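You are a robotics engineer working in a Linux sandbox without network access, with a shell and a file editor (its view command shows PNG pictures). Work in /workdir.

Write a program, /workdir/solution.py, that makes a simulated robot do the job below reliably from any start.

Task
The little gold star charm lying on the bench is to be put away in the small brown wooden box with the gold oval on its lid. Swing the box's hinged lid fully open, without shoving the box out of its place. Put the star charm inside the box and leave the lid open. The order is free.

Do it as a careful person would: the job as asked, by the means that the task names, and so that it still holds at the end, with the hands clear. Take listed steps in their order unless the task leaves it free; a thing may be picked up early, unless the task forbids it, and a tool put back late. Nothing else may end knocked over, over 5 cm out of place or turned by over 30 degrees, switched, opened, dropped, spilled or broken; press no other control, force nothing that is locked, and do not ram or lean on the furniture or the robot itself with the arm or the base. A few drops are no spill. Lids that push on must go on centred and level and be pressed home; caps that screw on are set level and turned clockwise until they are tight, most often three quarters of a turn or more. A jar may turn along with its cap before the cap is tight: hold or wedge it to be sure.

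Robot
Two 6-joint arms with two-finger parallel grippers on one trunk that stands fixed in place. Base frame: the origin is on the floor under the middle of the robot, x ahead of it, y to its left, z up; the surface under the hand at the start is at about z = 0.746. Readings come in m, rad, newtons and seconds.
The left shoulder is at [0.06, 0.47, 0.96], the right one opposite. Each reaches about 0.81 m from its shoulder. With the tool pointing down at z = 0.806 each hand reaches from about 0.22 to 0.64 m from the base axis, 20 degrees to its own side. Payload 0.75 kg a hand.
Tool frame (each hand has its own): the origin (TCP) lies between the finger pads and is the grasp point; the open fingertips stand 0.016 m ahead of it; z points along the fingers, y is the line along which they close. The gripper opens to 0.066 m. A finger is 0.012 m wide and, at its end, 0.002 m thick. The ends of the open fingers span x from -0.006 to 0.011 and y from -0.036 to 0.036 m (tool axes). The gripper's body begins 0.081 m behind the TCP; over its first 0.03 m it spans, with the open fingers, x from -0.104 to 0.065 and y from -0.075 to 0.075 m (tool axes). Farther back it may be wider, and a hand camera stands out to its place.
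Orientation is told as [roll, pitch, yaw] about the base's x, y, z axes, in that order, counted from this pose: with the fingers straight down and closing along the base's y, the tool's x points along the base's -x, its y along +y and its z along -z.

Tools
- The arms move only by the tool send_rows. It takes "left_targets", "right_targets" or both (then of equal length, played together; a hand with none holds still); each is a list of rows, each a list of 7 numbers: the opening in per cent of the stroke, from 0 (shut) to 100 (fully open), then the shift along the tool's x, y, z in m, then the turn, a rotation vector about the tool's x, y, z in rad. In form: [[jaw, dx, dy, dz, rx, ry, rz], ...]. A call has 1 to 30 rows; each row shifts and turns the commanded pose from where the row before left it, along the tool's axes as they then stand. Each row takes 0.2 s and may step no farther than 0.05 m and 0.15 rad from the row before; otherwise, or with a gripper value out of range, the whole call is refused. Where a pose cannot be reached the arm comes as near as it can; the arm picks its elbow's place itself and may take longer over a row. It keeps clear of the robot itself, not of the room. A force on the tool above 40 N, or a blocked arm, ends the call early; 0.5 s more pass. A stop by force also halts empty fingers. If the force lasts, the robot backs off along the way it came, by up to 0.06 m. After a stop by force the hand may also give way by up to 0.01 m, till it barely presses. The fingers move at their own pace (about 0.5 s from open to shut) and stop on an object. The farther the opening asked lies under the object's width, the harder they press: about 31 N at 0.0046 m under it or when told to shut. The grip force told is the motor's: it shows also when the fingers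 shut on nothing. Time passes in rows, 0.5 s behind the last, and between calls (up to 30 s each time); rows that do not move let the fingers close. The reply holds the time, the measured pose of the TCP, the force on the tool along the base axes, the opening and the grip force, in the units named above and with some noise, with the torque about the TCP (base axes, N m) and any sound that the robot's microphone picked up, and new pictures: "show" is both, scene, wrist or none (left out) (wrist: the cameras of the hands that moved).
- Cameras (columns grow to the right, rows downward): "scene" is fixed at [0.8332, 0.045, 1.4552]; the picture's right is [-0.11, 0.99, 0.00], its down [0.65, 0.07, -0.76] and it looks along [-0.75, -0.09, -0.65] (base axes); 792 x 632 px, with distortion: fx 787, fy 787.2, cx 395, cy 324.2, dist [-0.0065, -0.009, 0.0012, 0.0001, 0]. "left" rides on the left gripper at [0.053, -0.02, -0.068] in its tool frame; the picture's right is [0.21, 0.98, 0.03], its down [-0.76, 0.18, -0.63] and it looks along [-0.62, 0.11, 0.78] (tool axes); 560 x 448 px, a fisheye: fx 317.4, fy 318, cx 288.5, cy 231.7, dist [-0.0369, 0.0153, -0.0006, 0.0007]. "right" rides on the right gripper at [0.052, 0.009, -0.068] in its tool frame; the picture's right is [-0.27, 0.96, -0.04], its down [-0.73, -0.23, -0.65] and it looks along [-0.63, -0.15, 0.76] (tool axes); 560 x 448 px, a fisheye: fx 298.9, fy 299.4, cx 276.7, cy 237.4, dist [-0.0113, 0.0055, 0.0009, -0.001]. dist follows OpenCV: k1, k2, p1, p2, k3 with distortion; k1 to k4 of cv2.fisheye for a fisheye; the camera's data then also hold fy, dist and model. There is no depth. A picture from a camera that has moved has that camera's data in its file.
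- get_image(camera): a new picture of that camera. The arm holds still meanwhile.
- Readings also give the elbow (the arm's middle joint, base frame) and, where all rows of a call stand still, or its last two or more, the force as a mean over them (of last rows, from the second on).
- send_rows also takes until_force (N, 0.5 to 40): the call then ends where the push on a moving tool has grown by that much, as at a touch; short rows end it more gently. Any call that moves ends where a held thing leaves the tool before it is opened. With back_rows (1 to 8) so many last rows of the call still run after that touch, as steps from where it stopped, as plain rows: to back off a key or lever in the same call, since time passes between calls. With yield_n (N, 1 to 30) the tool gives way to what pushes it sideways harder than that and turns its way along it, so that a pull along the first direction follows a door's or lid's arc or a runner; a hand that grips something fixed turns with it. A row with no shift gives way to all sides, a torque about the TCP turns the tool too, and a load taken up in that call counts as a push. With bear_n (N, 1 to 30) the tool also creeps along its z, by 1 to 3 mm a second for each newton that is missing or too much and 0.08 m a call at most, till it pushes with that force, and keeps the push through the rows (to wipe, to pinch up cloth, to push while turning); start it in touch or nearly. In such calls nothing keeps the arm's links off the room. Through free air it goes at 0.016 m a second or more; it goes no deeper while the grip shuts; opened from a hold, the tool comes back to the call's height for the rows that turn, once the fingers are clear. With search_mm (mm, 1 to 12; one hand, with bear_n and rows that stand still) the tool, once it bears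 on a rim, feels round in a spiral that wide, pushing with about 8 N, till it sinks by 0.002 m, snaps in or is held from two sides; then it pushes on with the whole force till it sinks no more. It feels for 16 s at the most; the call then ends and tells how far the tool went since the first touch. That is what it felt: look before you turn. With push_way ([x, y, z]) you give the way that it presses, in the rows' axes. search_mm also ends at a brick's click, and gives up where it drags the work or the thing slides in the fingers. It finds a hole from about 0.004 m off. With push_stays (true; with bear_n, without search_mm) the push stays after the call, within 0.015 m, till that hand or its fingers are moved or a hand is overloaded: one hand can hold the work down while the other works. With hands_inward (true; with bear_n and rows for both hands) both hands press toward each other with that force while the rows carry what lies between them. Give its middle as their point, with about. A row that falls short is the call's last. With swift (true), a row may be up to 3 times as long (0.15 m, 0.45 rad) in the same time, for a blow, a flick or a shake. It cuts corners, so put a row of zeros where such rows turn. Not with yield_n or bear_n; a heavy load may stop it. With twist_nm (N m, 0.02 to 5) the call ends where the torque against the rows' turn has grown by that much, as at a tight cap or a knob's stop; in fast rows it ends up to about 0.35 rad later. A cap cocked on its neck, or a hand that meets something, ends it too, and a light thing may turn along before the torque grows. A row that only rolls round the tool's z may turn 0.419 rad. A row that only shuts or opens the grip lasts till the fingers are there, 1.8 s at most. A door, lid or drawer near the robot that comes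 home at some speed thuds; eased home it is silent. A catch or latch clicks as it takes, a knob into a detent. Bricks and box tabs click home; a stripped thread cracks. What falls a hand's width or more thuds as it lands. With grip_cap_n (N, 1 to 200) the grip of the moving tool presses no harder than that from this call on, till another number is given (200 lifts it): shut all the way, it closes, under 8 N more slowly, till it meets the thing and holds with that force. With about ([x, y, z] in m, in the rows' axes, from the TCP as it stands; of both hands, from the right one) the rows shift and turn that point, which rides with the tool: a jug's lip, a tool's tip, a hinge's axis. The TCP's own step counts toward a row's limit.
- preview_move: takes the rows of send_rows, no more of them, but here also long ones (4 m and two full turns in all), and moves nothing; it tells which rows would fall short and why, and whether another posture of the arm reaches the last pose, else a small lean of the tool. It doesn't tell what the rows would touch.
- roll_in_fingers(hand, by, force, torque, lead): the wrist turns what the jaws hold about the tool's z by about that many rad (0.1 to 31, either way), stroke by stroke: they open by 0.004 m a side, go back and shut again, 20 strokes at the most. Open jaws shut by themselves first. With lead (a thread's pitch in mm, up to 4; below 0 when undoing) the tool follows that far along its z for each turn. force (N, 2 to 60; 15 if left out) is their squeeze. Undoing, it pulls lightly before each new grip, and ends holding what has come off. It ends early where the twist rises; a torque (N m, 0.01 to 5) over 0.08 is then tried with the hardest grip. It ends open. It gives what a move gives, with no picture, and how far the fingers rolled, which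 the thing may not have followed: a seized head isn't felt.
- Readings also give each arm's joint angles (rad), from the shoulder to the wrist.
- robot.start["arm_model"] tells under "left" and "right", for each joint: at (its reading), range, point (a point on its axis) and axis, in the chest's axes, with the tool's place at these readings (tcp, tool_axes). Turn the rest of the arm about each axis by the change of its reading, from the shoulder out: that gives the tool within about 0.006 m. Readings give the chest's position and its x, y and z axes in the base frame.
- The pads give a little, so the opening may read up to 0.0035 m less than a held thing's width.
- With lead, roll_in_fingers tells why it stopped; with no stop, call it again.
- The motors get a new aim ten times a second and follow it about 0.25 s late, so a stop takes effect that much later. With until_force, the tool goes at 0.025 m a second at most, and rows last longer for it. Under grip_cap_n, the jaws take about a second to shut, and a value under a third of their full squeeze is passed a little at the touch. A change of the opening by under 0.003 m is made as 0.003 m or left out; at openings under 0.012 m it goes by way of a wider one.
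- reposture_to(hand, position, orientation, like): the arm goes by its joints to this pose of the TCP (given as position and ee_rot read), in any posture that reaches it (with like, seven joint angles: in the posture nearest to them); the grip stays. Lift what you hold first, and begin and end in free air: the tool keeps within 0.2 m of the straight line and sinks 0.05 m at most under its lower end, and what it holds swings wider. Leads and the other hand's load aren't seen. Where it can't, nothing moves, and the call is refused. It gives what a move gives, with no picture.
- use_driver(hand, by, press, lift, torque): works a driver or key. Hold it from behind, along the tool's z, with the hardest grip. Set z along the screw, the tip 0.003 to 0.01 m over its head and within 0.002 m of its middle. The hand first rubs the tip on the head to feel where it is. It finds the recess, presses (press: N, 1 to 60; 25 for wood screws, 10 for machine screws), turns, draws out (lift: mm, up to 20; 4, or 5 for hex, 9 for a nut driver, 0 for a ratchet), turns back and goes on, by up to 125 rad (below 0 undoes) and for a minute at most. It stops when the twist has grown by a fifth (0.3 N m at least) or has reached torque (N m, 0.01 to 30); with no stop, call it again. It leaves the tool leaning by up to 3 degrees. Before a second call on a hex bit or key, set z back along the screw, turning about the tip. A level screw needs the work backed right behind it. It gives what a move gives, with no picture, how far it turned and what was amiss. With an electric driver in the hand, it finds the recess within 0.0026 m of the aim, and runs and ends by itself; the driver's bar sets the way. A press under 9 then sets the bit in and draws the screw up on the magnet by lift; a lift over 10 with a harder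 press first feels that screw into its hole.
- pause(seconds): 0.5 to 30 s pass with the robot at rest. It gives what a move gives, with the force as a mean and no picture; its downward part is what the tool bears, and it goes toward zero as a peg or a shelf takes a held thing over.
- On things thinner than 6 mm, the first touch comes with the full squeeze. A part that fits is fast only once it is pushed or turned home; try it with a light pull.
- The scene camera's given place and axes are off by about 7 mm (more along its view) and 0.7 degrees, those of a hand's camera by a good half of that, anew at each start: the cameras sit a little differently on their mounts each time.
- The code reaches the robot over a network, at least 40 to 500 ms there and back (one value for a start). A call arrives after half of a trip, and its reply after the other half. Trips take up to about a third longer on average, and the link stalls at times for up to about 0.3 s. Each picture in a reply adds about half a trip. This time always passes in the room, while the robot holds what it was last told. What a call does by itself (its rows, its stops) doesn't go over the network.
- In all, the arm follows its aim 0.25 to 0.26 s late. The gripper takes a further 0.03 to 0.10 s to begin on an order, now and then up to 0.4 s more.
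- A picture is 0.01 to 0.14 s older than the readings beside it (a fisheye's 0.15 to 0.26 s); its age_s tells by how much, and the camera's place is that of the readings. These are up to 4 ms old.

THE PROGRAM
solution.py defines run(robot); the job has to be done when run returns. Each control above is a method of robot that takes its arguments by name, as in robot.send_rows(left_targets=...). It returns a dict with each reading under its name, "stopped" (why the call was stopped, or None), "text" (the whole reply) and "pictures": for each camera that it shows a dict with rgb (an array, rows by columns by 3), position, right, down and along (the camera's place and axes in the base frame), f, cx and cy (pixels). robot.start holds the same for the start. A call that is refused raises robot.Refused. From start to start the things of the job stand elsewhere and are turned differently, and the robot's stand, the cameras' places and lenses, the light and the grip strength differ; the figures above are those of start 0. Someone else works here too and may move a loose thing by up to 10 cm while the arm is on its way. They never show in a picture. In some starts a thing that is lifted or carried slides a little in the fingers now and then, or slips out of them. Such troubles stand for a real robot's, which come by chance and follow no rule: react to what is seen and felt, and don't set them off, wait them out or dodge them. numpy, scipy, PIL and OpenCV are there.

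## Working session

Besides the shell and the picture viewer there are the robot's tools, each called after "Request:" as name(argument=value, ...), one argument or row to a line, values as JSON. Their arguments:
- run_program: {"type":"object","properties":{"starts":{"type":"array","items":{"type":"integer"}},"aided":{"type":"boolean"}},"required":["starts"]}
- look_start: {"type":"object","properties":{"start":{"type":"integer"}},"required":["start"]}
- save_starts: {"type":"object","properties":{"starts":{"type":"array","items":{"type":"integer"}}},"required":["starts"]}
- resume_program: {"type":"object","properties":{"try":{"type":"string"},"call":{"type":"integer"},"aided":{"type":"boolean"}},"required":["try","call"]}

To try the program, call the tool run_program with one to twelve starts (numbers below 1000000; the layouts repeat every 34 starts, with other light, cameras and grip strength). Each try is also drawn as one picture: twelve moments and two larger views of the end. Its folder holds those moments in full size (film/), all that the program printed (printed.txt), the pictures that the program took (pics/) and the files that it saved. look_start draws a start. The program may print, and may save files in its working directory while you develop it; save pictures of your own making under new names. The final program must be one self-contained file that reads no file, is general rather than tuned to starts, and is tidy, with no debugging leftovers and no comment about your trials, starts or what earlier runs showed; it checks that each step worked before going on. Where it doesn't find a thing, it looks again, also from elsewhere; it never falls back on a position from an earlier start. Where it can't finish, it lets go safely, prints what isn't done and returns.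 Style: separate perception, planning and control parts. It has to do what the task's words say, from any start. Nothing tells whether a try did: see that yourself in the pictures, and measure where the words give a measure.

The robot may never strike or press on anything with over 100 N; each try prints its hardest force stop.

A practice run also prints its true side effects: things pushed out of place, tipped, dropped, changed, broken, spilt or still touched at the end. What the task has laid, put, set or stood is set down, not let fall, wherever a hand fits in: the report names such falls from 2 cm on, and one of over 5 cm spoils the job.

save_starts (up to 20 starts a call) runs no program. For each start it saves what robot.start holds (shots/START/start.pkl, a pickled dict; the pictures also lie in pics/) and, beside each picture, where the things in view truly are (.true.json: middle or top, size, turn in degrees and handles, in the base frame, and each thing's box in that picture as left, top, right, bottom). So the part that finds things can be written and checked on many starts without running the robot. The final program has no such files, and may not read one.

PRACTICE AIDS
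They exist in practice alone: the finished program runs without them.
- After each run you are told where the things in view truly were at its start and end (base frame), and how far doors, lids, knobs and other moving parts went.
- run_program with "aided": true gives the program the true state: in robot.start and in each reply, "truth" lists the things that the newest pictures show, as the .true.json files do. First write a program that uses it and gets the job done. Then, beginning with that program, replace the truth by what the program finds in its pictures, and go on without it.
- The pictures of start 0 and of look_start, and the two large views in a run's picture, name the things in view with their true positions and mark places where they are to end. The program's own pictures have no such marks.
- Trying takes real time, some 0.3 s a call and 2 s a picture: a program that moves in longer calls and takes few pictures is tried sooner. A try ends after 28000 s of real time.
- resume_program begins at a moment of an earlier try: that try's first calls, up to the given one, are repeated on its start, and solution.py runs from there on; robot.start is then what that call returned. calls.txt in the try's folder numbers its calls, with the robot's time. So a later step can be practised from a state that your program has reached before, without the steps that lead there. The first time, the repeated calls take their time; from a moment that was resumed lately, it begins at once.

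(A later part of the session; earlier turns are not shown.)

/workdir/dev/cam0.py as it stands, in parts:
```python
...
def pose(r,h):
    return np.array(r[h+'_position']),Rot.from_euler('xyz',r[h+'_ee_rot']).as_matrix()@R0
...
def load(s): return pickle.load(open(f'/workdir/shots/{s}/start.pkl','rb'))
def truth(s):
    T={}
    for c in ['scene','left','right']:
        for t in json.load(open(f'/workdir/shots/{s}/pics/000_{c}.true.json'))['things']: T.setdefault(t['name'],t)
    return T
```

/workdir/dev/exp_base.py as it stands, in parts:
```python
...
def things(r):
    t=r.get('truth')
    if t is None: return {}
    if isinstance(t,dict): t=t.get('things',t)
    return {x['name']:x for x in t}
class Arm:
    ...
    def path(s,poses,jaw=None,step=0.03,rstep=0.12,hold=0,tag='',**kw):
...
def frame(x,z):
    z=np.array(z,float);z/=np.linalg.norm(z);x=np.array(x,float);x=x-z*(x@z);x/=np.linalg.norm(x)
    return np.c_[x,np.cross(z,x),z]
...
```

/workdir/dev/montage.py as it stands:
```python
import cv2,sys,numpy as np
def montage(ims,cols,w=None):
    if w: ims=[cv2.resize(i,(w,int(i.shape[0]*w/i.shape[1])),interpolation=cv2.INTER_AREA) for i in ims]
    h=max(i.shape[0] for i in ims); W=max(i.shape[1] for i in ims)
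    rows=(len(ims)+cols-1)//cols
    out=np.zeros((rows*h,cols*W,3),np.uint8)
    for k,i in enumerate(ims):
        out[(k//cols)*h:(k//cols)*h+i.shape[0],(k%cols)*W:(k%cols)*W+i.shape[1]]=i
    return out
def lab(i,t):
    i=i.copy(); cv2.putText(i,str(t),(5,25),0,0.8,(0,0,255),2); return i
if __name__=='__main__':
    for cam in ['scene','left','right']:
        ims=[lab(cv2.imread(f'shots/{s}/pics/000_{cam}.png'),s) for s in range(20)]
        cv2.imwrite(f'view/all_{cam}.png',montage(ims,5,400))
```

View /workdir/view/a.png

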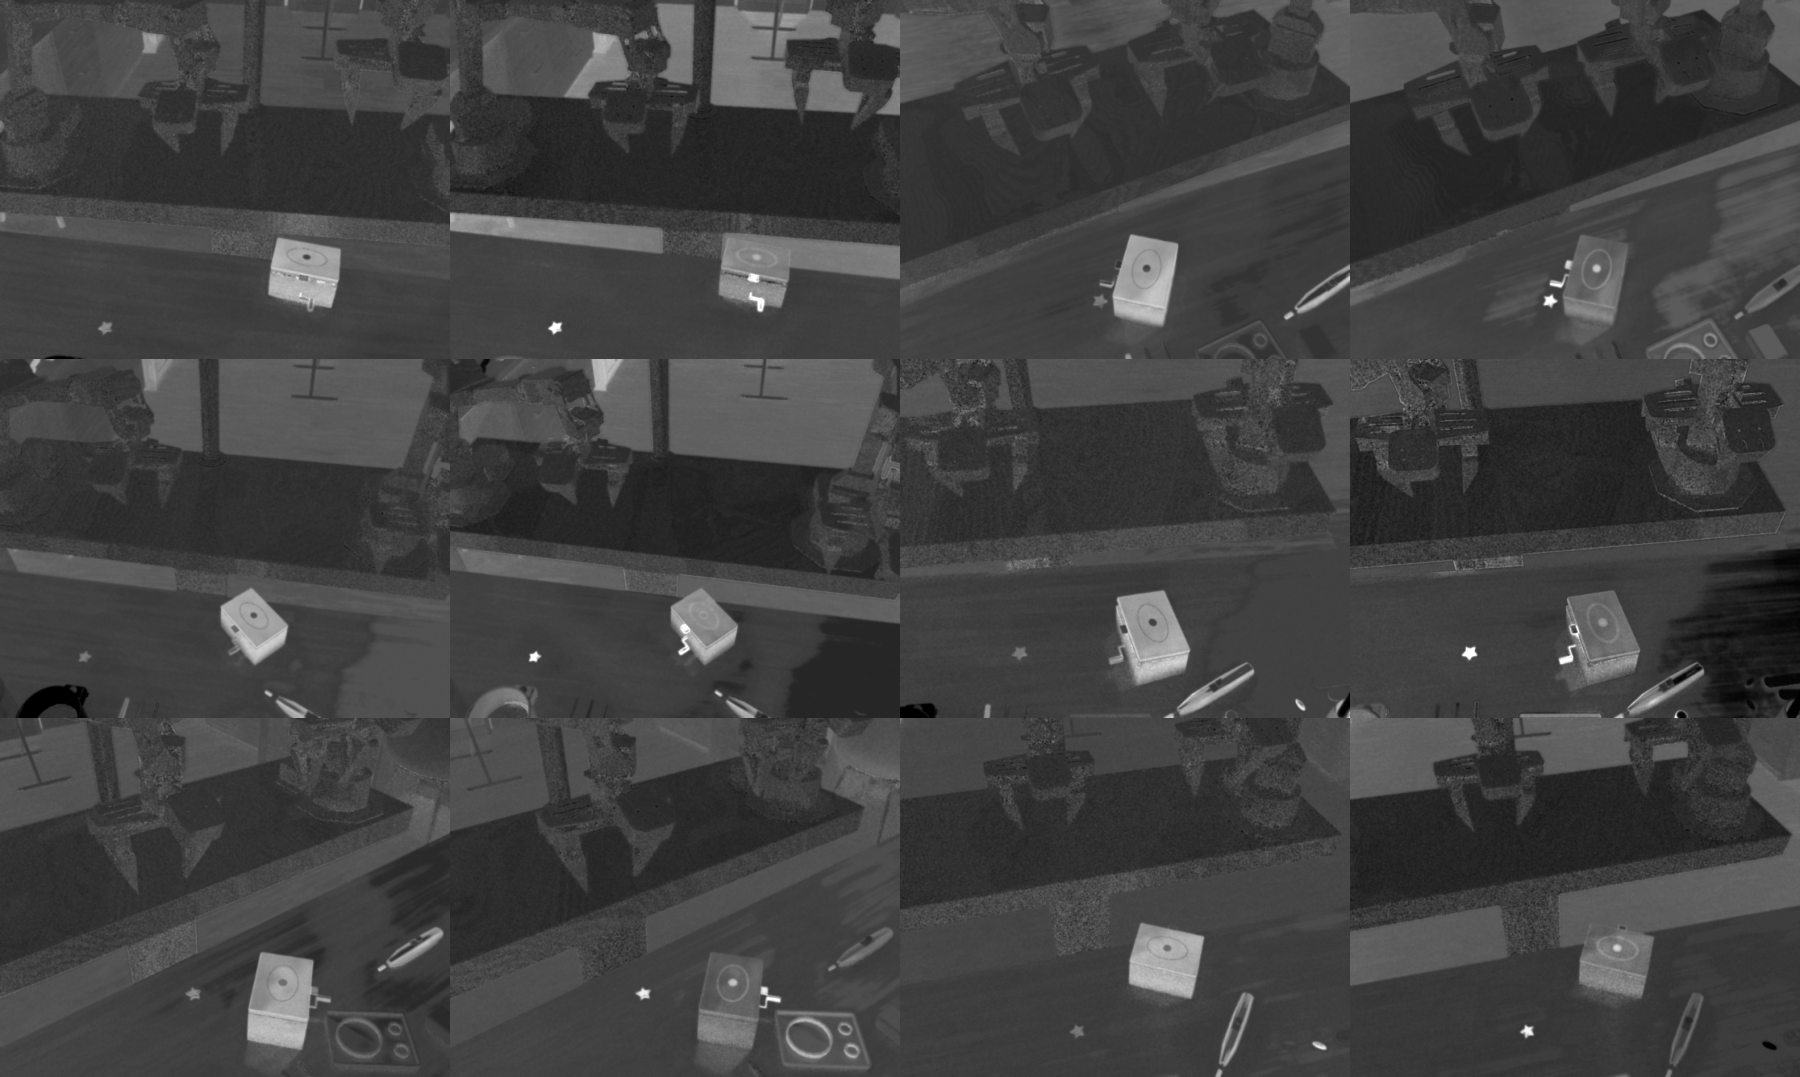

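```bash
cd /workdir; cat > src/00_head.py <<'E'
"""Open the wooden box's lid and put the gold star charm inside.

Perception fits models of the box, the star and the fingers to the pictures.
Planning picks the hand and the tool poses that reach and keep clear.
Control moves the soft arms there by eye and checks each step.
"""
import copy
import itertools
from dataclasses import dataclass, replace

import cv2
import numpy as np
from scipy.spatial.transform import Rotation

UP = np.array([0.0, 0.0, 1.0])
HANDS = ("left", "right")


# ================================================================== geometry

def unit(v):
    v = np.asarray(v, float)
    return v / (np.linalg.norm(v, axis=-1, keepdims=True) + 1e-12)


def turn(rotvec):
    return Rotation.from_rotvec(rotvec).as_matrix()


def rotvec_of(matrix):
    return Rotation.from_matrix(matrix).as_rotvec()


def heading(yaw):
    return np.array([np.cos(yaw), np.sin(yaw), 0.0])


def level(v):
    return np.asarray(v) * [1.0, 1.0, 0.0]


@dataclass(frozen=True)
class Pose:
    """A frame: its origin and its axes (the columns)."""
    origin: np.ndarray
    axes: np.ndarray

    def to_world(self, points):
        return np.asarray(points) @ self.axes.T + self.origin

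    def to_local(self, points):
        return (np.asarray(points) - self.origin) @ self.axes

    def inverse(self):
        return Pose(-self.origin @ self.axes, self.axes.T)

    def shifted(self, shift):
        return Pose(self.origin + shift, self.axes)

    def nudged(self, step):
        """Shifted by step[:3] and turned about its own origin by step[3:6]."""
        return Pose(self.origin + step[:3], turn(step[3:6]) @ self.axes)

    def __matmul__(self, other):
        return Pose(self.to_world(other.origin), self.axes @ other.axes)


@dataclass(frozen=True)
class Block:
    """A cuboid, given by its lowest and highest corner in a frame."""
    pose: Pose
    low: np.ndarray
    high: np.ndarray

    def corners(self):
        return self.pose.to_world(list(itertools.product(*zip(self.low, self.high))))

    def distance(self, points):
        """How far the points lie outside; below zero inside."""
        local = self.pose.to_local(points)
        beyond = np.maximum(self.low - local, local - self.high)
        return np.linalg.norm(np.maximum(beyond, 0), axis=-1) + np.minimum(beyond.max(-1), 0)

    def entry(self, eye, points):
        """Where the lines from the eye (0) through the points (1) enter; inf if they miss."""
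        start = self.pose.to_local(eye)
        way = self.pose.to_local(points) - start + 1e-12
        a, b = (self.low - start) / way, (self.high - start) / way
        near, far = np.minimum(a, b).max(-1), np.maximum(a, b).min(-1)
        return np.where((near < far) & (far > 0), near, np.inf)


E
cat > src/10_picture.py <<'E'
# ================================================================ perception

BENCH_Z = 0.75  # rough height of the bench; the hand cameras measure the true one
BENCH_LOW, BENCH_HIGH = np.array([0.17, -0.45]), np.array([0.60, 0.45])  # the part searched


class Picture:
    """A picture with its camera and its colour maps (relative to the bench's colour)."""

    def __init__(self, data):
        axes = Rotation.from_matrix(np.column_stack([data["right"], data["down"], data["along"]]))
        self.pose = Pose(np.array(data["position"], float), axes.as_matrix())
        self.focal = np.array([data["f"], data.get("fy", data["f"])])
        self.centre = np.array([data["cx"], data["cy"]])
        self.fisheye = data.get("model") == "fisheye"
        self.dist = np.array(data.get("dist", np.zeros(5)), float)
        self.size = np.array(data["rgb"].shape[1::-1])
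        self.hidden = np.zeros(data["rgb"].shape[:2], np.float32)

        raw = cv2.GaussianBlur(np.asarray(data["rgb"], np.float32), (0, 0), 0.8)
        self.glare = float((raw.min(2) > 250).mean())
        self.rgb = raw / self._bench_colour(raw)
        self.light = self.rgb.mean(2)
        log = np.log(self.rgb + 0.06)
        self.yellow = log[..., 1] - log[..., 2]
        self.red = log[..., 0] - log[..., 1]
        clipped_red = np.log(255 / (raw[..., 2] + 1)) - np.log(255 / (self._bench_colour(raw)[2] + 1))
        self.red = np.where(raw[..., 0] > 252, np.maximum(self.red, np.minimum(clipped_red, 0.3)), self.red)
        self.red = self.red.astype(np.float32)

    def _bench_colour(self, raw):
        grid = np.stack(np.meshgrid(np.arange(0.24, 0.52, 0.008), np.arange(-0.4, 0.4, 0.008), BENCH_Z), -1)
        pixels = self.project(grid.reshape(-1, 3))
        pixels = pixels[self.inside(pixels)].astype(int)
        colours = raw[pixels[:, 1], pixels[:, 0]] if len(pixels) > 30 else raw[::8, ::8].reshape(-1, 3)
        darkest = colours.min(1)
        return np.median(colours[darkest >= 0.75 * np.percentile(darkest, 92)], axis=0) + 1e-3

    def seen_from(self, pose):
        """The same picture, with the camera taken to stand at this pose."""
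        other = copy.copy(self)
        other.pose = pose
        return other

    def _distort(self, x, y):
        if self.fisheye:
            r2 = x * x + y * y
            gain = 1 + r2 * np.polyval(self.dist[3::-1], r2)
            return np.stack([x * gain, y * gain], -1)
        k1, k2, p1, p2, k3 = self.dist
        r2 = np.minimum(x * x + y * y, 1.0)
        gain = 1 + r2 * (k1 + r2 * (k2 + r2 * k3))
        return np.stack([x * gain + 2 * p1 * x * y + p2 * (r2 + 2 * x * x),
                         y * gain + 2 * p2 * x * y + p1 * (r2 + 2 * y * y)], -1)

    def project(self, points):
        x, y, z = np.moveaxis(self.pose.to_local(points), -1, 0)
        if self.fisheye:
            r = np.hypot(x, y) + 1e-12
            scale = np.arctan2(r, z) / r
        else:
            scale = 1 / np.maximum(z, 1e-3)
        return self._distort(x * scale, y * scale) * self.focal + self.centre

    def ray(self, pixel):
        wanted = (np.asarray(pixel, float) - self.centre) / self.focal
        xy = wanted.copy()
        for _ in range(8):
            xy += wanted - self._distort(*xy)
        r = np.linalg.norm(xy) + 1e-12
        way = np.r_[xy * np.sin(r) / r, np.cos(r)] if self.fisheye else np.r_[xy, 1.0]
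        return self.pose.axes @ unit(way)

    def on_level(self, pixel, z):
        """The point at height z that shows at this pixel."""
        ray = self.ray(pixel)
        return self.pose.origin + ray * (z - self.pose.origin[2]) / min(ray[2], -1e-3)

    def pixels_per_metre(self, point):
        return self.focal[0] / np.linalg.norm(point - self.pose.origin)

    def inside(self, pixels):
        ok = ((pixels >= 3) & (pixels <= self.size - 4)).all(-1)
        if self.fisheye:
            ok &= np.linalg.norm(pixels - self.centre, axis=-1) < 0.52 * self.size[0]
        return ok

    def shows(self, pixels):
        return self.inside(pixels) & (sample(self.hidden, pixels) < 0.5)


def sample(image, pixels):
    """Interpolated values of an image at an array of pixels."""
    grid = np.asarray(pixels, np.float32).reshape(-1, pixels.shape[-2], 2)
    values = cv2.remap(image, grid, None, cv2.INTER_LINEAR, borderMode=cv2.BORDER_REPLICATE)
    return values.reshape(pixels.shape[:-1] + image.shape[2:])


@dataclass
class Edges:
    """Points on a model's edges, each with the edge's direction, its outer side and its kind."""
    points: np.ndarray
    along: np.ndarray
    outward: np.ndarray
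    kinds: np.ndarray

    def __getitem__(self, keep):
        return Edges(self.points[keep], self.along[keep], self.outward[keep], self.kinds[keep])

    @staticmethod
    def of(points, along, outward, kind):
        return Edges(points, np.broadcast_to(along, points.shape), np.broadcast_to(outward, points.shape),
                     np.full(len(points), kind))

    @staticmethod
    def join(parts):
        return Edges(*(np.concatenate([getattr(p, name) for p in parts])
                       for name in ("points", "along", "outward", "kinds")))

    def in_picture(self, picture):
        """Their pixels and the outward normals there."""
        pixels = picture.project(self.points)
        along = unit(picture.project(self.points + 1e-4 * self.along) - pixels)
        normals = along[:, ::-1] * [1, -1]
        outward = picture.project(self.points + 1e-4 * self.outward) - pixels
        return pixels, normals * np.sign((normals * outward).sum(1, keepdims=True))


def seek_edges(picture, edges, strength_of, reach):
    """Search across each edge point for the picture's edge.

    Gives the pixels found, the normals, the distances and the strengths (1 and more is a clear edge).
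    """
    pixels, normals = edges.in_picture(picture)
    steps = np.linspace(-reach, reach, 41)

    def across(image, offset):
        return sample(image, pixels[:, None] + normals[:, None] * (steps + offset)[None, :, None])

    strength = strength_of(across, edges.kinds)
    best = (strength * np.exp(-0.5 * (steps / reach) ** 2)).argmax(1)
    peak = strength[np.arange(len(best)), best] * (np.abs(steps[best]) < reach)
    return pixels + normals * steps[best][:, None], normals, steps[best], peak


def robust_fit(misses_of, weights, state, spread, scale):
    """The state that makes the misses (pixels) small, held near zero by its expected spread."""
    for _ in range(4):
        misses = misses_of(state)
        slopes = np.column_stack([(misses_of(state + 1e-3 * step) - misses) / 1e-3 for step in np.diag(spread)])
        w = weights / (1 + (misses / scale) ** 2) ** 2 / scale ** 2 / 4
        state = state - spread * np.linalg.solve(slopes.T @ (slopes * w[:, None]) + np.eye(len(state)),
                                                 slopes.T @ (w * misses) + state / spread)
    return state


E
cat > src/12_box.py <<'E'
# ---- the box. Its frame stands on the bench under its middle, with x toward the tab.
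#      The lid's frame lies in the hinge.

BODY = np.array([-0.0425, -0.06, 0.0]), np.array([0.0425, 0.06, 0.062])
HINGE = np.array([-0.0425, 0.0, 0.064])
LID = np.array([0.0, -0.06, -0.002]), np.array([0.085, 0.06, 0.008])
TAB = np.array([0.085, -0.008, -0.001]), np.array([0.099, 0.008, 0.004])
CRANK = np.array([0.056, 0.015, 0.026]), np.array([0.078, 0.023, 0.034])
OVAL = np.array([0.022, 0.036])
DOT = np.array([0.006, 0.006])
ROUNDING = {"body": 0.001, "lid": 0.002, "tab": 0.001}
FULLY_OPEN = np.radians(100)


@dataclass(frozen=True)
class Box:
    pose: Pose
    angle: float  # of the lid
    score: float = 0.0  # share of the model's edges that the picture bore out

    @property
    def front(self):
        return self.pose.axes[:, 0]

    @property
    def side(self):
        return self.pose.axes[:, 1]

    @property
    def lid(self):
        return self.pose @ Pose(HINGE, turn([0, -self.angle, 0]))

    def blocks(self):
        lid = self.lid
        return {"body": Block(self.pose, *BODY), "lid": Block(lid, *LID), "tab": Block(lid, *TAB)}

    def nudged(self, step):
        return Box(self.pose.nudged(step), self.angle + step[6])


def outline_edges(block, eye, rounding, spacing, kind):
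    """Points on the outline of a cuboid with rounded edges."""
    low, high = block.low + rounding, block.high - rounding
    local_eye = block.pose.to_local(eye)
    facing = np.array([local_eye < low, local_eye > high])
    parts = []
    for k, a, b in itertools.product(range(3), (0, 1), (0, 1)):
        i, j = (k + 1) % 3, (k + 2) % 3
        if facing[a, i] == facing[b, j]:
            continue
        count = max(1, int((high[k] - low[k]) / spacing))
        points = np.empty((count, 3))
        points[:, i], points[:, j] = (low, high)[a][i], (low, high)[b][j]
        points[:, k] = low[k] + (high[k] - low[k]) * (np.arange(count) + 0.5) / count
        outward = unit(np.cross(np.eye(3)[k], points[0] - local_eye))
        outward *= np.sign(outward @ (points[0] - (low + high) / 2))
        parts.append(Edges.of(block.pose.to_world(points + rounding * outward), block.pose.axes[:, k],
                              block.pose.axes @ outward, kind))
    return Edges.join(parts)


def inlay_edges(lid, radii, count, kind):
    """Points on a gold ellipse in the middle of the lid's top."""
    t = np.arange(count) * 2 * np.pi / count
    outward = np.column_stack([radii[0] * np.cos(t), radii[1] * np.sin(t), 0 * t])
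    along = np.column_stack([-radii[0] * np.sin(t), radii[1] * np.cos(t), 0 * t])
    middle = [(LID[0][0] + LID[1][0]) / 2, 0, LID[1][2]]
    return Edges.of(lid.to_world(outward + middle), unit(along) @ lid.axes.T, unit(outward) @ lid.axes.T, kind)


def box_edges(picture, box):
    """The edges of the box that this picture should show."""
    eye, blocks, lid = picture.pose.origin, box.blocks(), box.lid
    parts = []
    for name, block in blocks.items():
        edges = outline_edges(block, eye, ROUNDING[name], 0.002 if name == "tab" else 0.004, name)
        beside = edges.points + 0.002 * edges.outward
        keep = np.ones(len(beside), bool)
        for other in blocks.keys() - {name}:
            keep &= blocks[other].entry(eye, beside) > (1.02 if name == "tab" else 1e3)
        parts.append(edges[keep])
    if unit(lid.to_local(eye) - LID[1] * [0.5, 0, 1])[2] > 0.25:
        parts += [inlay_edges(lid, OVAL, 48, "oval"), inlay_edges(lid, DOT, 12, "dot")]
    edges = Edges.join(parts)
    return edges[picture.shows(picture.project(edges.points))]


def box_edge_strength(picture, box):
    """How to tell the box's edges: wood against the rest, gold lines on wood, the tab's rim."""
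    green = np.ascontiguousarray(picture.rgb[..., 1:].mean(2))
    line = max(2.0, 0.0015 * picture.pixels_per_metre(box.lid.origin))

    def strength_of(across, kinds):
        contrast = np.linalg.norm(across(picture.rgb, 1) - across(picture.rgb, -1), axis=-1)
        sharp = np.sqrt(contrast / 0.05)
        wood = np.clip((across(picture.red, -2.5) - across(picture.red, 2.5)) / 0.08, 0, 1)
        oval = (across(green, 0) - np.maximum(across(green, -line), across(green, line))) / 0.03
        dot = (across(green, -1) - across(green, 1)) / 0.04
        kinds = kinds[:, None]
        return np.select([kinds == "oval", kinds == "dot", kinds == "tab"], [oval, dot, sharp], wood * sharp)

    return strength_of


def fit_box(picture, guess, spread, reaches=(12, 8, 5, 3, 2.5)):
    """Pull a guess of the box onto the picture's edges."""
    state = np.zeros(7)
    strength_of = box_edge_strength(picture, guess)
    for reach in reaches:
        box = guess.nudged(state)
        edges = box_edges(picture, box)
        if len(edges.points) < 25:
            return replace(guess, score=0.0)
        found, normals, _, strength = seek_edges(picture, edges, strength_of, reach)
        on_body = (edges.kinds == "body")[:, None]
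        local = np.where(on_body, box.pose.to_local(edges.points), box.lid.to_local(edges.points))

        def misses_of(step):
            moved = guess.nudged(step)
            points = np.where(on_body, moved.pose.to_world(local), moved.lid.to_world(local))
            return ((picture.project(points) - found) * normals).sum(1)

        weights = np.clip(strength, 0, 1)
        state = robust_fit(misses_of, weights, state, spread, 0.45 * reach)
    score = (weights * np.exp(-0.5 * (misses_of(state) / 1.2) ** 2)).sum() / (len(weights) + 10)
    return replace(guess.nudged(state), score=float(score))


def wood_map(picture, shrink):
    """A small map: +1 on wood, -1 on other things, 0 where the dark robot may hide the box."""
    wood = np.clip((picture.red - 0.11) / 0.05, -1, 1)
    wood[((picture.light < 0.33) & (wood < 0.5)) | (picture.hidden > 0.5)] = 0
    return cv2.resize(wood, None, fx=1 / shrink, fy=1 / shrink, interpolation=cv2.INTER_AREA)


def slide_onto_wood(picture, wood, shrink, box, slack):
    """Move a guess across the view, by up to slack (m), to where its silhouette covers most wood."""
    middle = box.pose.to_world([0, 0, 0.05])
    room = int(min(slack * picture.pixels_per_metre(middle), 150) / shrink) + 1
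    shape = np.zeros((wood.shape[0] + 2 * room, wood.shape[1] + 2 * room), np.uint8)
    for name in ("body", "lid"):
        corners = box.blocks()[name].corners()
        pixels = picture.project((corners[:, None] + corners[None]).reshape(-1, 3) / 2)
        cv2.fillConvexPoly(shape, cv2.convexHull((16 * (pixels / shrink + room - 0.4)).astype(np.int32)), 1, shift=4)
    x, y, w, h = cv2.boundingRect(shape)
    if w == 0:
        return -np.inf, box
    window = np.pad(wood, 2 * room)[y:y + h + 2 * room, x:x + w + 2 * room]
    cover = cv2.matchTemplate(window, shape[y:y + h, x:x + w].astype(np.float32), cv2.TM_CCORR)
    _, best, _, place = cv2.minMaxLoc(cover)
    pixel = picture.project(middle) + (np.array(place) - room) * shrink
    return best, replace(box, pose=box.pose.shifted(picture.on_level(pixel, middle[2]) - middle))


def best_box(picture, guesses, slack, spread, tries):
    """The best fit among the guesses whose silhouettes suit the picture most."""
    shrink = 4 if picture.fisheye else 2
    wood = wood_map(picture, shrink)
    slid = sorted((slide_onto_wood(picture, wood, shrink, g, slack) for g in guesses), key=lambda s: -s[0])
    fits = [fit_box(picture, box, spread) for _, box in slid[:tries]]
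    return max(fits, key=lambda box: box.score, default=None)


def box_spread(picture):
    """How far off a guess may be: a hand camera's given axes are off by degrees, the scene's far less."""
    tilt = 0.07 if picture.fisheye else 0.01
    return np.array([0.03, 0.03, 0.015, tilt, tilt, 0.2, 0.25])


def upright(origin, yaw):
    return Pose(np.asarray(origin, float), turn(yaw * UP))


def on_bench(point):
    return bool((point[:2] > BENCH_LOW).all() and (point[:2] < BENCH_HIGH).all())


def find_box(picture, angles=(0.03, 0.25)):
    """Search the whole picture for the box, with its lid near one of these angles."""
    mask = cv2.morphologyEx((picture.red > 0.12).astype(np.uint8), cv2.MORPH_OPEN, np.ones((5, 5), np.uint8))
    _, _, stats, middles = cv2.connectedComponentsWithStats(mask)
    guesses = []
    for area, pixel in zip(stats[1:, cv2.CC_STAT_AREA], middles[1:]):
        middle = picture.on_level(pixel, BENCH_Z + 0.04)
        if on_bench(middle) and area > 0.003 * picture.pixels_per_metre(middle) ** 2:
            guesses += [Box(upright(middle - 0.04 * UP, yaw), angle)
                        for yaw in np.radians(np.arange(0, 360, 12)) for angle in angles]
    box = best_box(picture, guesses, 0.04, box_spread(picture), 16)
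    return box if box and box.score > 0.4 else None


E
cat > dev/build.sh <<'E'
#!/bin/bash
cd /workdir; cat src/[0-9]*.py > dev/lib.py
E
chmod +x dev/build.sh; dev/build.sh
cat > dev/util.py <<'E'
import sys,pickle,json,time,glob;sys.path.insert(0,'/workdir/dev')
import lib;from lib import *
from montage import *
from cam0 import load,truth
from exp_base import things
np.set_printoptions(suppress=True,linewidth=200,precision=2)
def tbox(T):
    b=T['music box'];l=T['music box lid'];ax=np.array(l['axis']);f=np.cross(UP,ax)
    y1=np.arctan2(f[1],f[0]);y2=np.radians(b['yaw']-90);y=np.angle(np.exp(1j*y1)+np.exp(1j*y2))
    return Box(upright([b['centre'][0],b['centre'][1],b['centre'][2]-0.031],y),np.radians(l['now']))
def cmp(b,t):
    return f"d {(b.pose.origin-t.pose.origin)*1e3} rot {np.degrees(rotvec_of(b.pose.axes@t.pose.axes.T))} lid {np.degrees(b.angle):.1f}/{np.degrees(t.angle):.1f} sc {b.score:.2f}"
def draw(pic,rgb,edges,z=2,half=None,mid=None):
    im=cv2.resize(np.ascontiguousarray(rgb[...,::-1]),None,fx=z,fy=z,interpolation=cv2.INTER_CUBIC)
    uv=pic.project(edges.points if hasattr(edges,'points') else edges)
    for u in uv: cv2.circle(im,tuple(((u+.5)*z-.5).round().astype(int)),1,(0,255,0),-1)
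    if half:
        m=(((uv.min(0)+uv.max(0))/2 if mid is None else mid)*z).astype(int);im=cv2.copyMakeBorder(im,half,half,half,half,0)[m[1]:m[1]+2*half,m[0]:m[0]+2*half]
    return im
def toolpose(r,h):
    return Pose(np.array(r[h+'_position']),Rotation.from_euler('xyz',r[h+'_ee_rot']).as_matrix()@np.diag([-1.,1,-1]))
E
cat > dev/t1.py <<'E'
from util import *
for s in range(20):
    d=load(s);t=tbox(truth(s));t0=time.time();p=Picture(d['pictures']['scene']);b=find_box(p)
    print(s,b and cmp(b,t),round(time.time()-t0,1))
E
python3 dev/t1.py
```

```text
0 d [ 8.91 -0.58  0.17] rot [0.03 0.02 0.48] lid 8.6/6.6 sc 0.84 0.8
1 d [-13.61   4.53  -3.81] rot [0.01 0.34 0.15] lid 0.8/-0.0 sc 0.90 0.8
2 d [-2.49  1.09 -2.68] rot [  0.2    0.12 179.64] lid 1.8/-0.0 sc 0.85 0.9
3 d [ -9.29 -12.51  -7.31] rot [-0.13  0.28 -0.34] lid 0.4/-0.0 sc 0.86 0.9
4 d [  2.69 -15.01  10.13] rot [ 0.04  0.19 -1.32] lid 13.5/12.0 sc 0.90 0.9
5 d [11.01 -4.61 -8.78] rot [ 0.36 -0.07 -0.63] lid 18.1/18.2 sc 0.87 0.9
6 d [12.98  2.2   3.93] rot [ -0.3   -0.07 179.75] lid 1.4/-0.0 sc 0.88 0.9
7 d [ 9.7  12.79 -4.51] rot [ 0.17 -0.23 -0.41] lid 13.1/13.1 sc 0.84 0.9
8 d [-18.46  -2.25  -6.31] rot [ 0.03 -0.04  0.1 ] lid 8.5/9.1 sc 0.88 0.9
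9 d [-2.01  5.57 -3.2 ] rot [-0.04 -0.04 -0.56] lid 8.4/7.4 sc 0.87 0.9
10 d [12.09 10.11  4.73] rot [  -0.1    -0.03 -179.81] lid 1.2/-0.0 sc 0.85 0.9
11 d [-17.07  -3.74   0.81] rot [-0.12  0.38 -0.54] lid 17.4/17.3 sc 0.87 0.9
12 d [10.65  0.91 12.08] rot [ 0.16 -0.16 -0.19] lid 9.4/9.8 sc 0.85 1.0
13 d [-4.24  0.6  -1.77] rot [-0.07  0.07 -0.29] lid 7.7/6.8 sc 0.85 0.9
14 d [ 5.12  4.62 14.88] rot [-0.2   0.04 -0.27] lid -0.4/-0.0 sc 0.89 1.0
15 d [15.    0.23  1.21] rot [ -0.26   0.07 179.15] lid 0.8/-0.0 sc 0.88 0.9
16 d [ 3.82  0.07 -3.38] rot [-0.06 -0.14  0.69] lid 8.8/9.2 sc 0.85 0.9
17 d [ -8.76 -10.47   0.28] rot [  0.16   0.12 180.  ] lid -0.1/-0.0 sc 0.88 1.0
18 d [  2.97 -10.81 -14.99] rot [ 0.24  0.18 -0.32] lid 10.1/9.3 sc 0.88 0.9
19 d [ 5.99 -7.03  3.31] rot [-0.24 -0.13  0.08] lid -0.2/-0.0 sc 0.88 0.9
```

```bash
cd /workdir; cat > src/11_fingers.py <<'E'
# ---- the fingers, in the tool frame; y counts from the pad outward

FINGERTIP = np.array([0.0022, 0.0, 0.016])
FINGER_END = np.array([[0.0072, 0.0021, 0.016], [0.0072, 0.0001, 0.016],
                       [-0.0027, 0.0001, 0.016], [-0.0027, 0.0021, 0.016]])
FINGER_FLARE = np.array([[0.197, 0.437, -1], [0.197, 0.1, -1], [-0.356, 0.1, -1], [-0.356, 0.437, -1]])


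def finger_section(width, side, back):
    """The four corners of a finger's cross-section so far behind its end."""
    return (FINGER_END + back * FINGER_FLARE + [0, width / 2, 0]) * [1, side, 1]


def finger_edges(width):
    parts = []
    for side in (-1, 1):
        end, rear = finger_section(width, side, 0), finger_section(width, side, 0.03)
        for a, b, count, outward in ((rear[0], end[0], 16, [1.0, 0, 0]), (end[1], end[2], 8, [0, -side, 0.0]),
                                     (end[2], rear[2], 16, [0, -side, 0.0])):
            parts.append(Edges.of(a + np.linspace(0.1, 0.9, count)[:, None] * (b - a), unit(b - a), outward, "finger"))
    return Edges.join(parts)


def fit_camera_mount(picture, width):
    """Where a hand camera truly sits, from how it sees the fingers; the picture is in the tool frame.

    Gives the camera's pose and the share of the fingers' outline that agrees with it.
    """
    edges, given = finger_edges(width), picture.pose

    def contrast(shift):
        pixels, normals = edges.in_picture(picture.seen_from(given.shifted(shift)))
        outer, inner = (sample(picture.light, pixels + k * normals) for k in (4, -4))
        return np.mean((outer - inner) / (outer + inner + 0.1))

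    def strength_of(across, _):
        return (across(picture.light, 1) - across(picture.light, -1)) / 0.08

    shift = max(itertools.product(np.arange(-0.012, 0.0121, 0.002), repeat=3), key=contrast)
    state, spread = np.r_[shift, 0, 0, 0], np.array([0.004] * 3 + [0.004] * 3)
    for reach in (8, 5, 3, 2):
        found, normals, _, strength = seek_edges(picture.seen_from(given.nudged(state)), edges, strength_of, reach)

        def misses_of(step):
            return ((picture.seen_from(given.nudged(step)).project(edges.points) - found) * normals).sum(1)

        weights = np.clip(strength, 0, 1)
        state = robust_fit(misses_of, weights, state, spread, 0.45 * reach)
    return given.nudged(state), float(np.mean(weights * (np.abs(misses_of(state)) < 1.0)))


def finger_mask(picture, width):
    """Where the fingers hide the view; the picture is in the tool frame."""
    mask = np.zeros(picture.hidden.shape, np.uint8)
    for side, back in itertools.product((-1, 1), np.arange(0, 0.075, 0.005)):
        corners = np.vstack([finger_section(width, side, back), finger_section(width, side, back + 0.005)])
        cv2.fillConvexPoly(mask, cv2.convexHull(picture.project(corners).astype(np.int32)), 1)
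    return cv2.dilate(mask, cv2.getStructuringElement(cv2.MORPH_ELLIPSE, (9, 9))).astype(np.float32)


E
dev/build.sh
cat >> dev/util.py <<'E'
def mount(r,h):
    p=Picture(r['pictures'][h]);tp=toolpose(r,h);g=tp.inverse()@p.pose
    m,sc=fit_camera_mount(p.seen_from(g),r[h+'_width']);return m,sc,g
def handpic(r,h,m):
    p=Picture(r['pictures'][h]);p.hidden=finger_mask(p.seen_from(m),r[h+'_width']);p.pose=toolpose(r,h)@m;return p
E
cat > dev/t2.py <<'E'
from util import *
ims=[]
for run in sys.argv[1:]:
    D=pickle.load(open(run+'/log.pkl','rb'));t=tbox(things(D['start']));M={}
    for h in HANDS:
        M[h],sc,g=mount(D['start'],h);print(h,(M[h].origin-g.origin)*1e3,round(sc,2))
    for i,e in enumerate(D['log']):
        r=e['r'];h=e['h']
        if h not in r['pictures']: continue
        m,sc,g=mount(r,h)
        p=handpic(r,h,M[h]);t0=time.time()
        b=best_box(p,[t.nudged(np.array([0,0,dz,0,0,y,0])) for y in (-.1,0,.1) for dz in (-.012,0,.012)],0.04,box_spread(p),5)
        tp=toolpose(r,h);true=t.pose@b.pose.inverse()@tp
        print(i,h[0],'mount',(m.origin-M[h].origin)*1e3,f'{sc:.2f} | tip err',(true.to_world(FINGERTIP)-tp.to_world(FINGERTIP))*1e3,'rot',np.degrees(rotvec_of(true.axes@tp.axes.T)),f'lid {np.degrees(b.angle-t.angle):.1f} sc {b.score:.2f}')
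        im=draw(p,(r['pictures'][h]['rgb']+p.hidden[...,None]*[0,0,60]).clip(0,255).astype(np.uint8),box_edges(p,b),1);ims.append(im)
cv2.imwrite('view/a.png',montage(ims[::5],3))
E
python3 dev/t2.py runs/003_start0 runs/003_start1 runs/002_start6
```

```text
left [-2.78 -0.65  5.01] 0.97
right [ 3.46 -5.62  3.41] 1.0
0 l mount [-0.17  0.12  0.09] 1.00 | tip err [ -2.07 -11.66  -2.06] rot [0.02 1.45 0.76] lid -7.7 sc 0.55
1 l mount [-0.09  0.07 -0.2 ] 0.99 | tip err [-3.1  -5.46 -1.38] rot [-1.03  1.26  0.79] lid -4.0 sc 0.78
2 l mount [-0.03 -0.03 -0.36] 1.00 | tip err [-3.16 -5.63  1.64] rot [-1.25  1.54  0.5 ] lid -1.1 sc 0.80
3 l mount [-0.08 -0.14 -0.44] 0.84 | tip err [-0.66 -5.96  0.03] rot [-0.8   1.51  1.12] lid -4.1 sc 0.62
4 l mount [-0.    0.15  0.14] 0.96 | tip err [-0.91 -5.21  1.72] rot [-0.67  1.52  1.6 ] lid -3.1 sc 0.75
5 l mount [-0.02 -0.01 -0.35] 1.00 | tip err [-1.8  -4.28 -1.26] rot [-1.37  2.13  0.62] lid -3.2 sc 0.77
35 r mount [-0.09  0.14  0.  ] 1.00 | tip err [-8.97  4.6   3.89] rot [ 2.14 -0.34 -2.13] lid -0.3 sc 0.89
36 r mount [-0.07  0.11  0.05] 0.98 | tip err [-4.85  4.19  3.41] rot [ 2.69  1.12 -3.03] lid -0.6 sc 0.85
37 r mount [-0.04  0.3  -0.31] 0.86 | tip err [-3.95  3.24  4.47] rot [ 2.57  0.95 -2.7 ] lid 0.0 sc 0.87
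38 r mount [-0.08  0.26  0.04] 1.00 | tip err [-4.99  4.3   5.37] rot [ 2.18  1.8  -2.37] lid -0.7 sc 0.85
39 r mount [ 1.02  1.31 -3.08] 0.92 | tip err [-3.86  3.27  6.01] rot [ 2.78  1.89 -3.11] lid -0.1 sc 0.86
40 r mount [-0.17  0.22  0.02] 0.99 | tip err [-6.73  4.78  3.76] rot [ 2.7  -0.24 -3.09] lid 0.8 sc 0.85
left [1.94 3.84 2.18] 1.0
right [ 3.6   1.38 -3.46] 0.99
0 l mount [-0.08  0.18 -0.07] 0.88 | tip err [-6.87  5.26 -0.3 ] rot [ 2.27 -0.07 -0.87] lid 2.1 sc 0.88
1 l mount [-0.07  0.18 -0.14] 0.98 | tip err [-4.57  8.8  -0.5 ] rot [ 1.55 -1.62 -0.32] lid 3.6 sc 0.87
2 l mount [-0.08  0.22 -0.05] 0.98 | tip err [ 1.67  9.52 -2.65] rot [ 1.37  2.06 -0.71] lid 0.0 sc 0.88
3 l mount [0.25 0.35 0.15] 0.67 | tip err [ 3.02  9.22 -0.51] rot [ 1.43  2.74 -1.34] lid 0.5 sc 0.87
4 l mount [-0.07  0.24 -0.06] 1.00 | tip err [-0.   10.31 -5.57] rot [ 1.33  0.23 -0.15] lid 1.2 sc 0.87
5 l mount [-0.08  0.17 -0.05] 1.00 | tip err [-3.    9.6  -1.18] rot [ 1.69 -2.49 -0.09] lid 4.2 sc 0.85
35 r mount [ 0.08 -0.04  0.19] 1.00 | tip err [ 6.97  0.18 -2.98] rot [-3.7  -6.1   0.17] lid 0.1 sc 0.86
36 r mount [ 0.15 -0.06  0.13] 0.97 | tip err [ 5.89  0.65 -3.31] rot [-4.04 -6.49  2.6 ] lid 0.2 sc 0.87
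37 r mount [0.12 0.12 0.12] 0.99 | tip err [15.45  3.56 -6.69] rot [-6.28 -2.17  2.53] lid -5.9 sc 0.81
38 r mount [ 0.03 -0.04  0.04] 0.99 | tip err [ 4.68  2.52 -3.85] rot [-3.41 -6.69  1.73] lid -0.0 sc 0.88
39 r mount [ 0.12 -0.06  0.19] 1.00 | tip err [-0.39  3.67 -4.02] rot [-3.48 -5.96  3.86] lid 0.2 sc 0.86
40 r mount [0.15 0.08 0.13] 0.99 | tip err [ 5.15  1.1  -4.33] rot [-3.98 -6.67  3.17] lid -0.2 sc 0.86
left [ 4.17 -2.59  3.25] 0.93
right [ 0.44 -0.9  -3.04] 0.99
2 l mount [ 0.08 -0.14  0.05] 0.75 | tip err [-3.16 -2.46  3.16] rot [-2.5  -0.39  1.83] lid 0.7 sc 0.89
4 l mount [-0.02 -0.11  0.13] 0.70 | tip err [-0.61 -4.65  1.32] rot [-1.92  0.12  2.26] lid -0.4 sc 0.87
5 l mount [ 0.8  -0.85  0.19] 0.41 | tip err [-0.98 -5.85  1.68] rot [-1.42 -0.28  2.25] lid -0.3 sc 0.84
6 l mount [ 0.09 -0.1   0.02] 0.94 | tip err [-0.62 -5.37  1.34] rot [-1.72 -0.01  2.14] lid -0.5 sc 0.84
7 l mount [ 0.21 -0.12  0.07] 0.90 | tip err [ 0.13 -5.3   1.23] rot [-1.5   0.15  2.28] lid -0.7 sc 0.78
```

View /workdir/view/a.png

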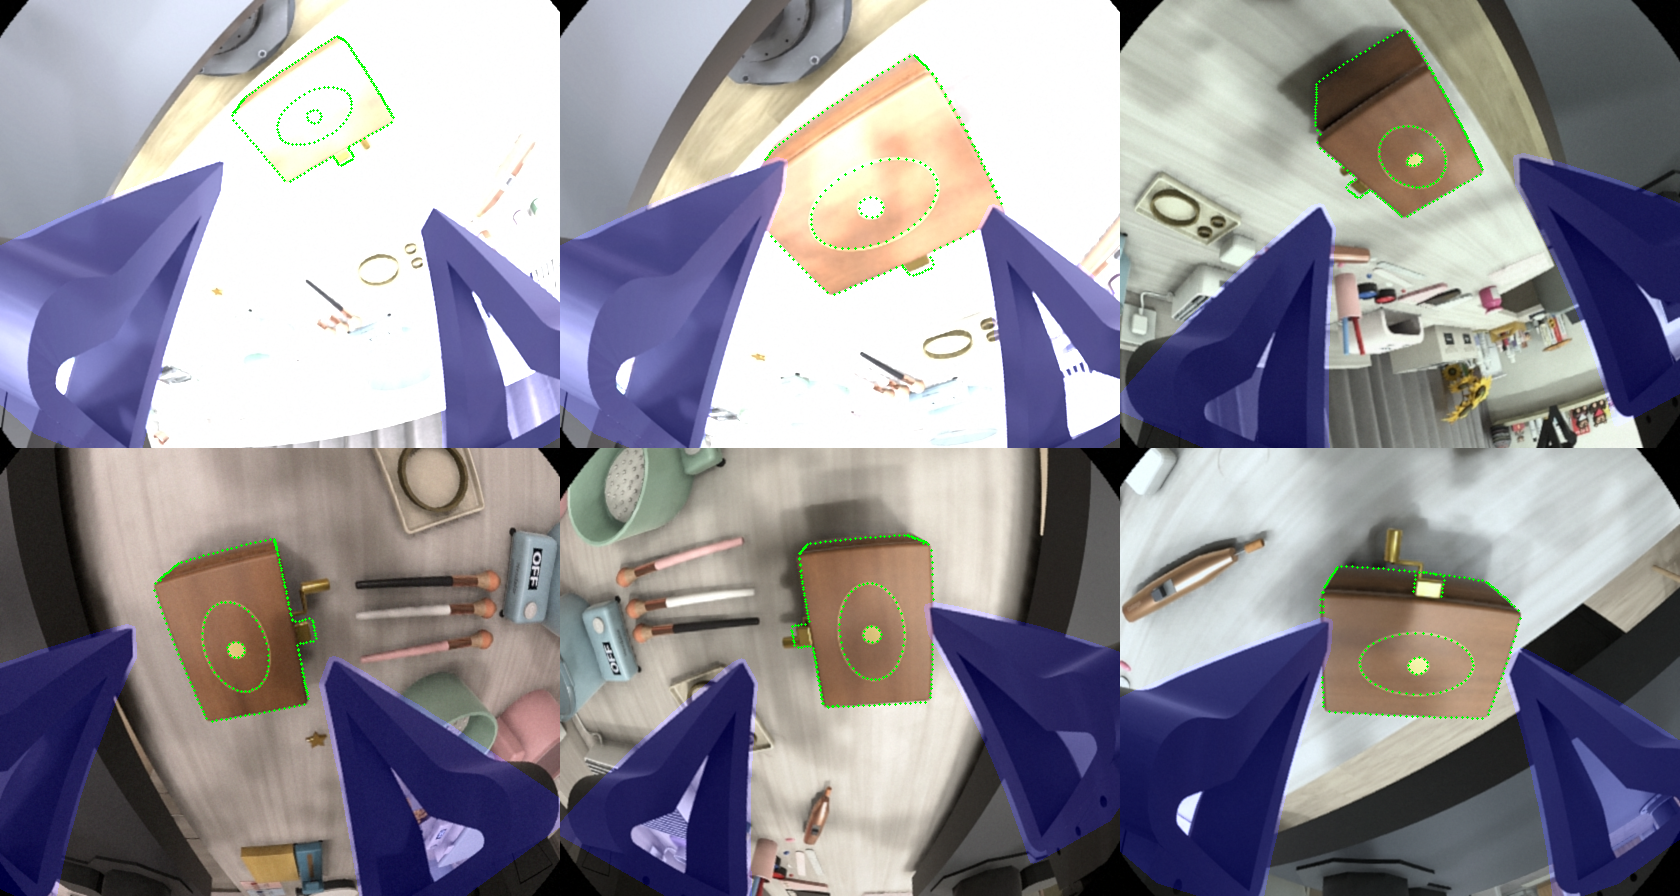

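```bash
cd /workdir; cat > dev/dims.py <<'E'
from util import *
S=[]
for run in sys.argv[1:]:
    D=pickle.load(open(run+'/log.pkl','rb'));t=tbox(things(D['start']));M={h:mount(D['start'],h)[0] for h in HANDS}
    for i,e in enumerate(D['log']):
        r=e['r'];h=e['h']
        if h not in r['pictures']: continue
        p=handpic(r,h,M[h])
        if p.glare>0.3: continue
        b=best_box(p,[t.nudged(np.array([0,0,dz,0,0,y,0])) for y in (-.1,0,.1) for dz in (-.012,0,.012)],0.04,box_spread(p)*[1,1,1,1,1,1,0.01],5)
        S.append([p,b,r['pictures'][h]['rgb']])
for s in range(20):
    d=load(s);t=tbox(truth(s));p=Picture(d['pictures']['scene']);S.append([p,best_box(p,[t],0.04,box_spread(p)*[1,1,1,1,1,1,0.01],1),d['pictures']['scene']['rgb']])
RB=np.array([.001,.002,.001])
P=[(lib.LID[0],0),(lib.LID[1],0),(lib.LID[1],1),(lib.LID[0],2),(lib.LID[1],2),(lib.TAB[1],0),(lib.TAB[1],1),(lib.TAB[0],2),(lib.TAB[1],2),(lib.OVAL,0),(lib.OVAL,1),(lib.DOT,0),(lib.DOT,1),(RB,0),(RB,1),(RB,2)]
def sync():
    lib.LID[0][1]=-lib.LID[1][1];lib.TAB[0][1]=-lib.TAB[1][1];lib.ROUNDING.update(body=RB[0],lid=RB[1],tab=RB[2])
lib.TAB[1][0]=0.0965;lib.TAB[1][1]=0.0077;lib.LID[1][1]=0.0601;sync()
for it,reach in enumerate([6,5,4,3,3,3,2.5,2.5]):
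    H=np.eye(len(P))*0.3;g=np.zeros(len(P))
    for s in S:
        p,b,_=s;b=s[1]=fit_box(p,b,box_spread(p)*[1,1,1,1,1,1,0.001],(3,2.5))
        e=box_edges(p,b);found,n,_,st=seek_edges(p,e,box_edge_strength(p,b),reach)
        def miss(bb):
            e2=box_edges(p,bb)
            idx=np.linalg.norm(e2.points[None]-e.points[:,None],axis=2);k=idx.argmin(1)
            pts=np.where((idx.min(1)<5e-5)[:,None],e2.points[k],e.points)
            return ((p.project(pts)-found)*n).sum(1)
        m=miss(b);Jd=[]
        for a,i in P:
            a[i]+=1e-6;sync();Jd.append((miss(b)-m)/1e-3);a[i]-=1e-6;sync()
        sp=box_spread(p);Jp=np.array([(miss(b.nudged(np.eye(7)[k]*1e-6))-m)/1e-6*sp[k] for k in range(6)]).T;Jd=np.array(Jd).T
        w=np.clip(st,0,1)/(1+(m/(.45*reach))**2)**2
        A=np.linalg.inv(Jp.T@(Jp*w[:,None])+np.eye(6));B=Jd.T@(Jp*w[:,None])
        H+=Jd.T@(Jd*w[:,None])-B@A@B.T;g+=Jd.T@(w*m)-B@A@Jp.T@(w*m)
    dx=-np.linalg.solve(H,g)
    for (a,i),d in zip(P,dx): a[i]+=np.clip(d,-1,1)*1e-3
    sync();print(np.array([a[i]*1e3 for a,i in P]),np.mean([s[1].score for s in S]))
ims=[]
for k in (2,5,9,11,14,17,21,22):
    p,b,rgb=S[k];ims.append(draw(p,rgb,np.vstack([box_edges(p,b).points,Block(b.pose,*CRANK).corners()]),3,190,p.project(b.lid.to_world([.09,0,-0.01]))))
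cv2.imwrite('view/a.png',montage(ims,4))
E
python3 dev/dims.py runs/003_start0 runs/003_start1 runs/002_start6
```

```text
[-0.1  85.45 60.43 -3.    7.88 95.73  7.42 -1.04  3.1  22.61 36.17  6.22  6.59  0.    3.    1.48] 0.8751379011448419
[ 0.21 85.32 60.19 -2.31  8.69 95.06  7.23 -0.04  3.7  22.48 35.96  6.19  6.6   1.    3.61  1.2 ] 0.8994310043500132
[-0.01 85.53 60.45 -2.83  8.03 95.16  7.18 -0.12  3.09 22.63 36.17  6.24  6.63  0.    3.44  0.99] 0.9038738923493063
[ 0.18 85.42 60.29 -2.33  8.59 94.86  7.11  0.76  3.61 22.52 36.03  6.22  6.61  1.    3.61  0.81] 0.9017497045988061
[ 0.01 85.54 60.46 -2.68  8.19 94.91  7.05  0.63  3.2  22.62 36.16  6.24  6.63  0.    3.48  0.56] 0.9066968397061886
[ 0.18 85.42 60.29 -2.24  8.69 94.65  7.01  1.4   3.7  22.52 36.03  6.21  6.61  1.    3.64  0.5 ] 0.9037590284957729
[ 0.03 85.53 60.44 -2.58  8.34 94.75  6.97  1.29  3.29 22.61 36.14  6.24  6.63  0.    3.53  0.28] 0.9071435118609368
[ 0.17 85.45 60.31 -2.16  8.75 94.61  6.99  1.85  3.68 22.53 36.04  6.22  6.61  1.    3.66  0.33] 0.9035964877761753
```

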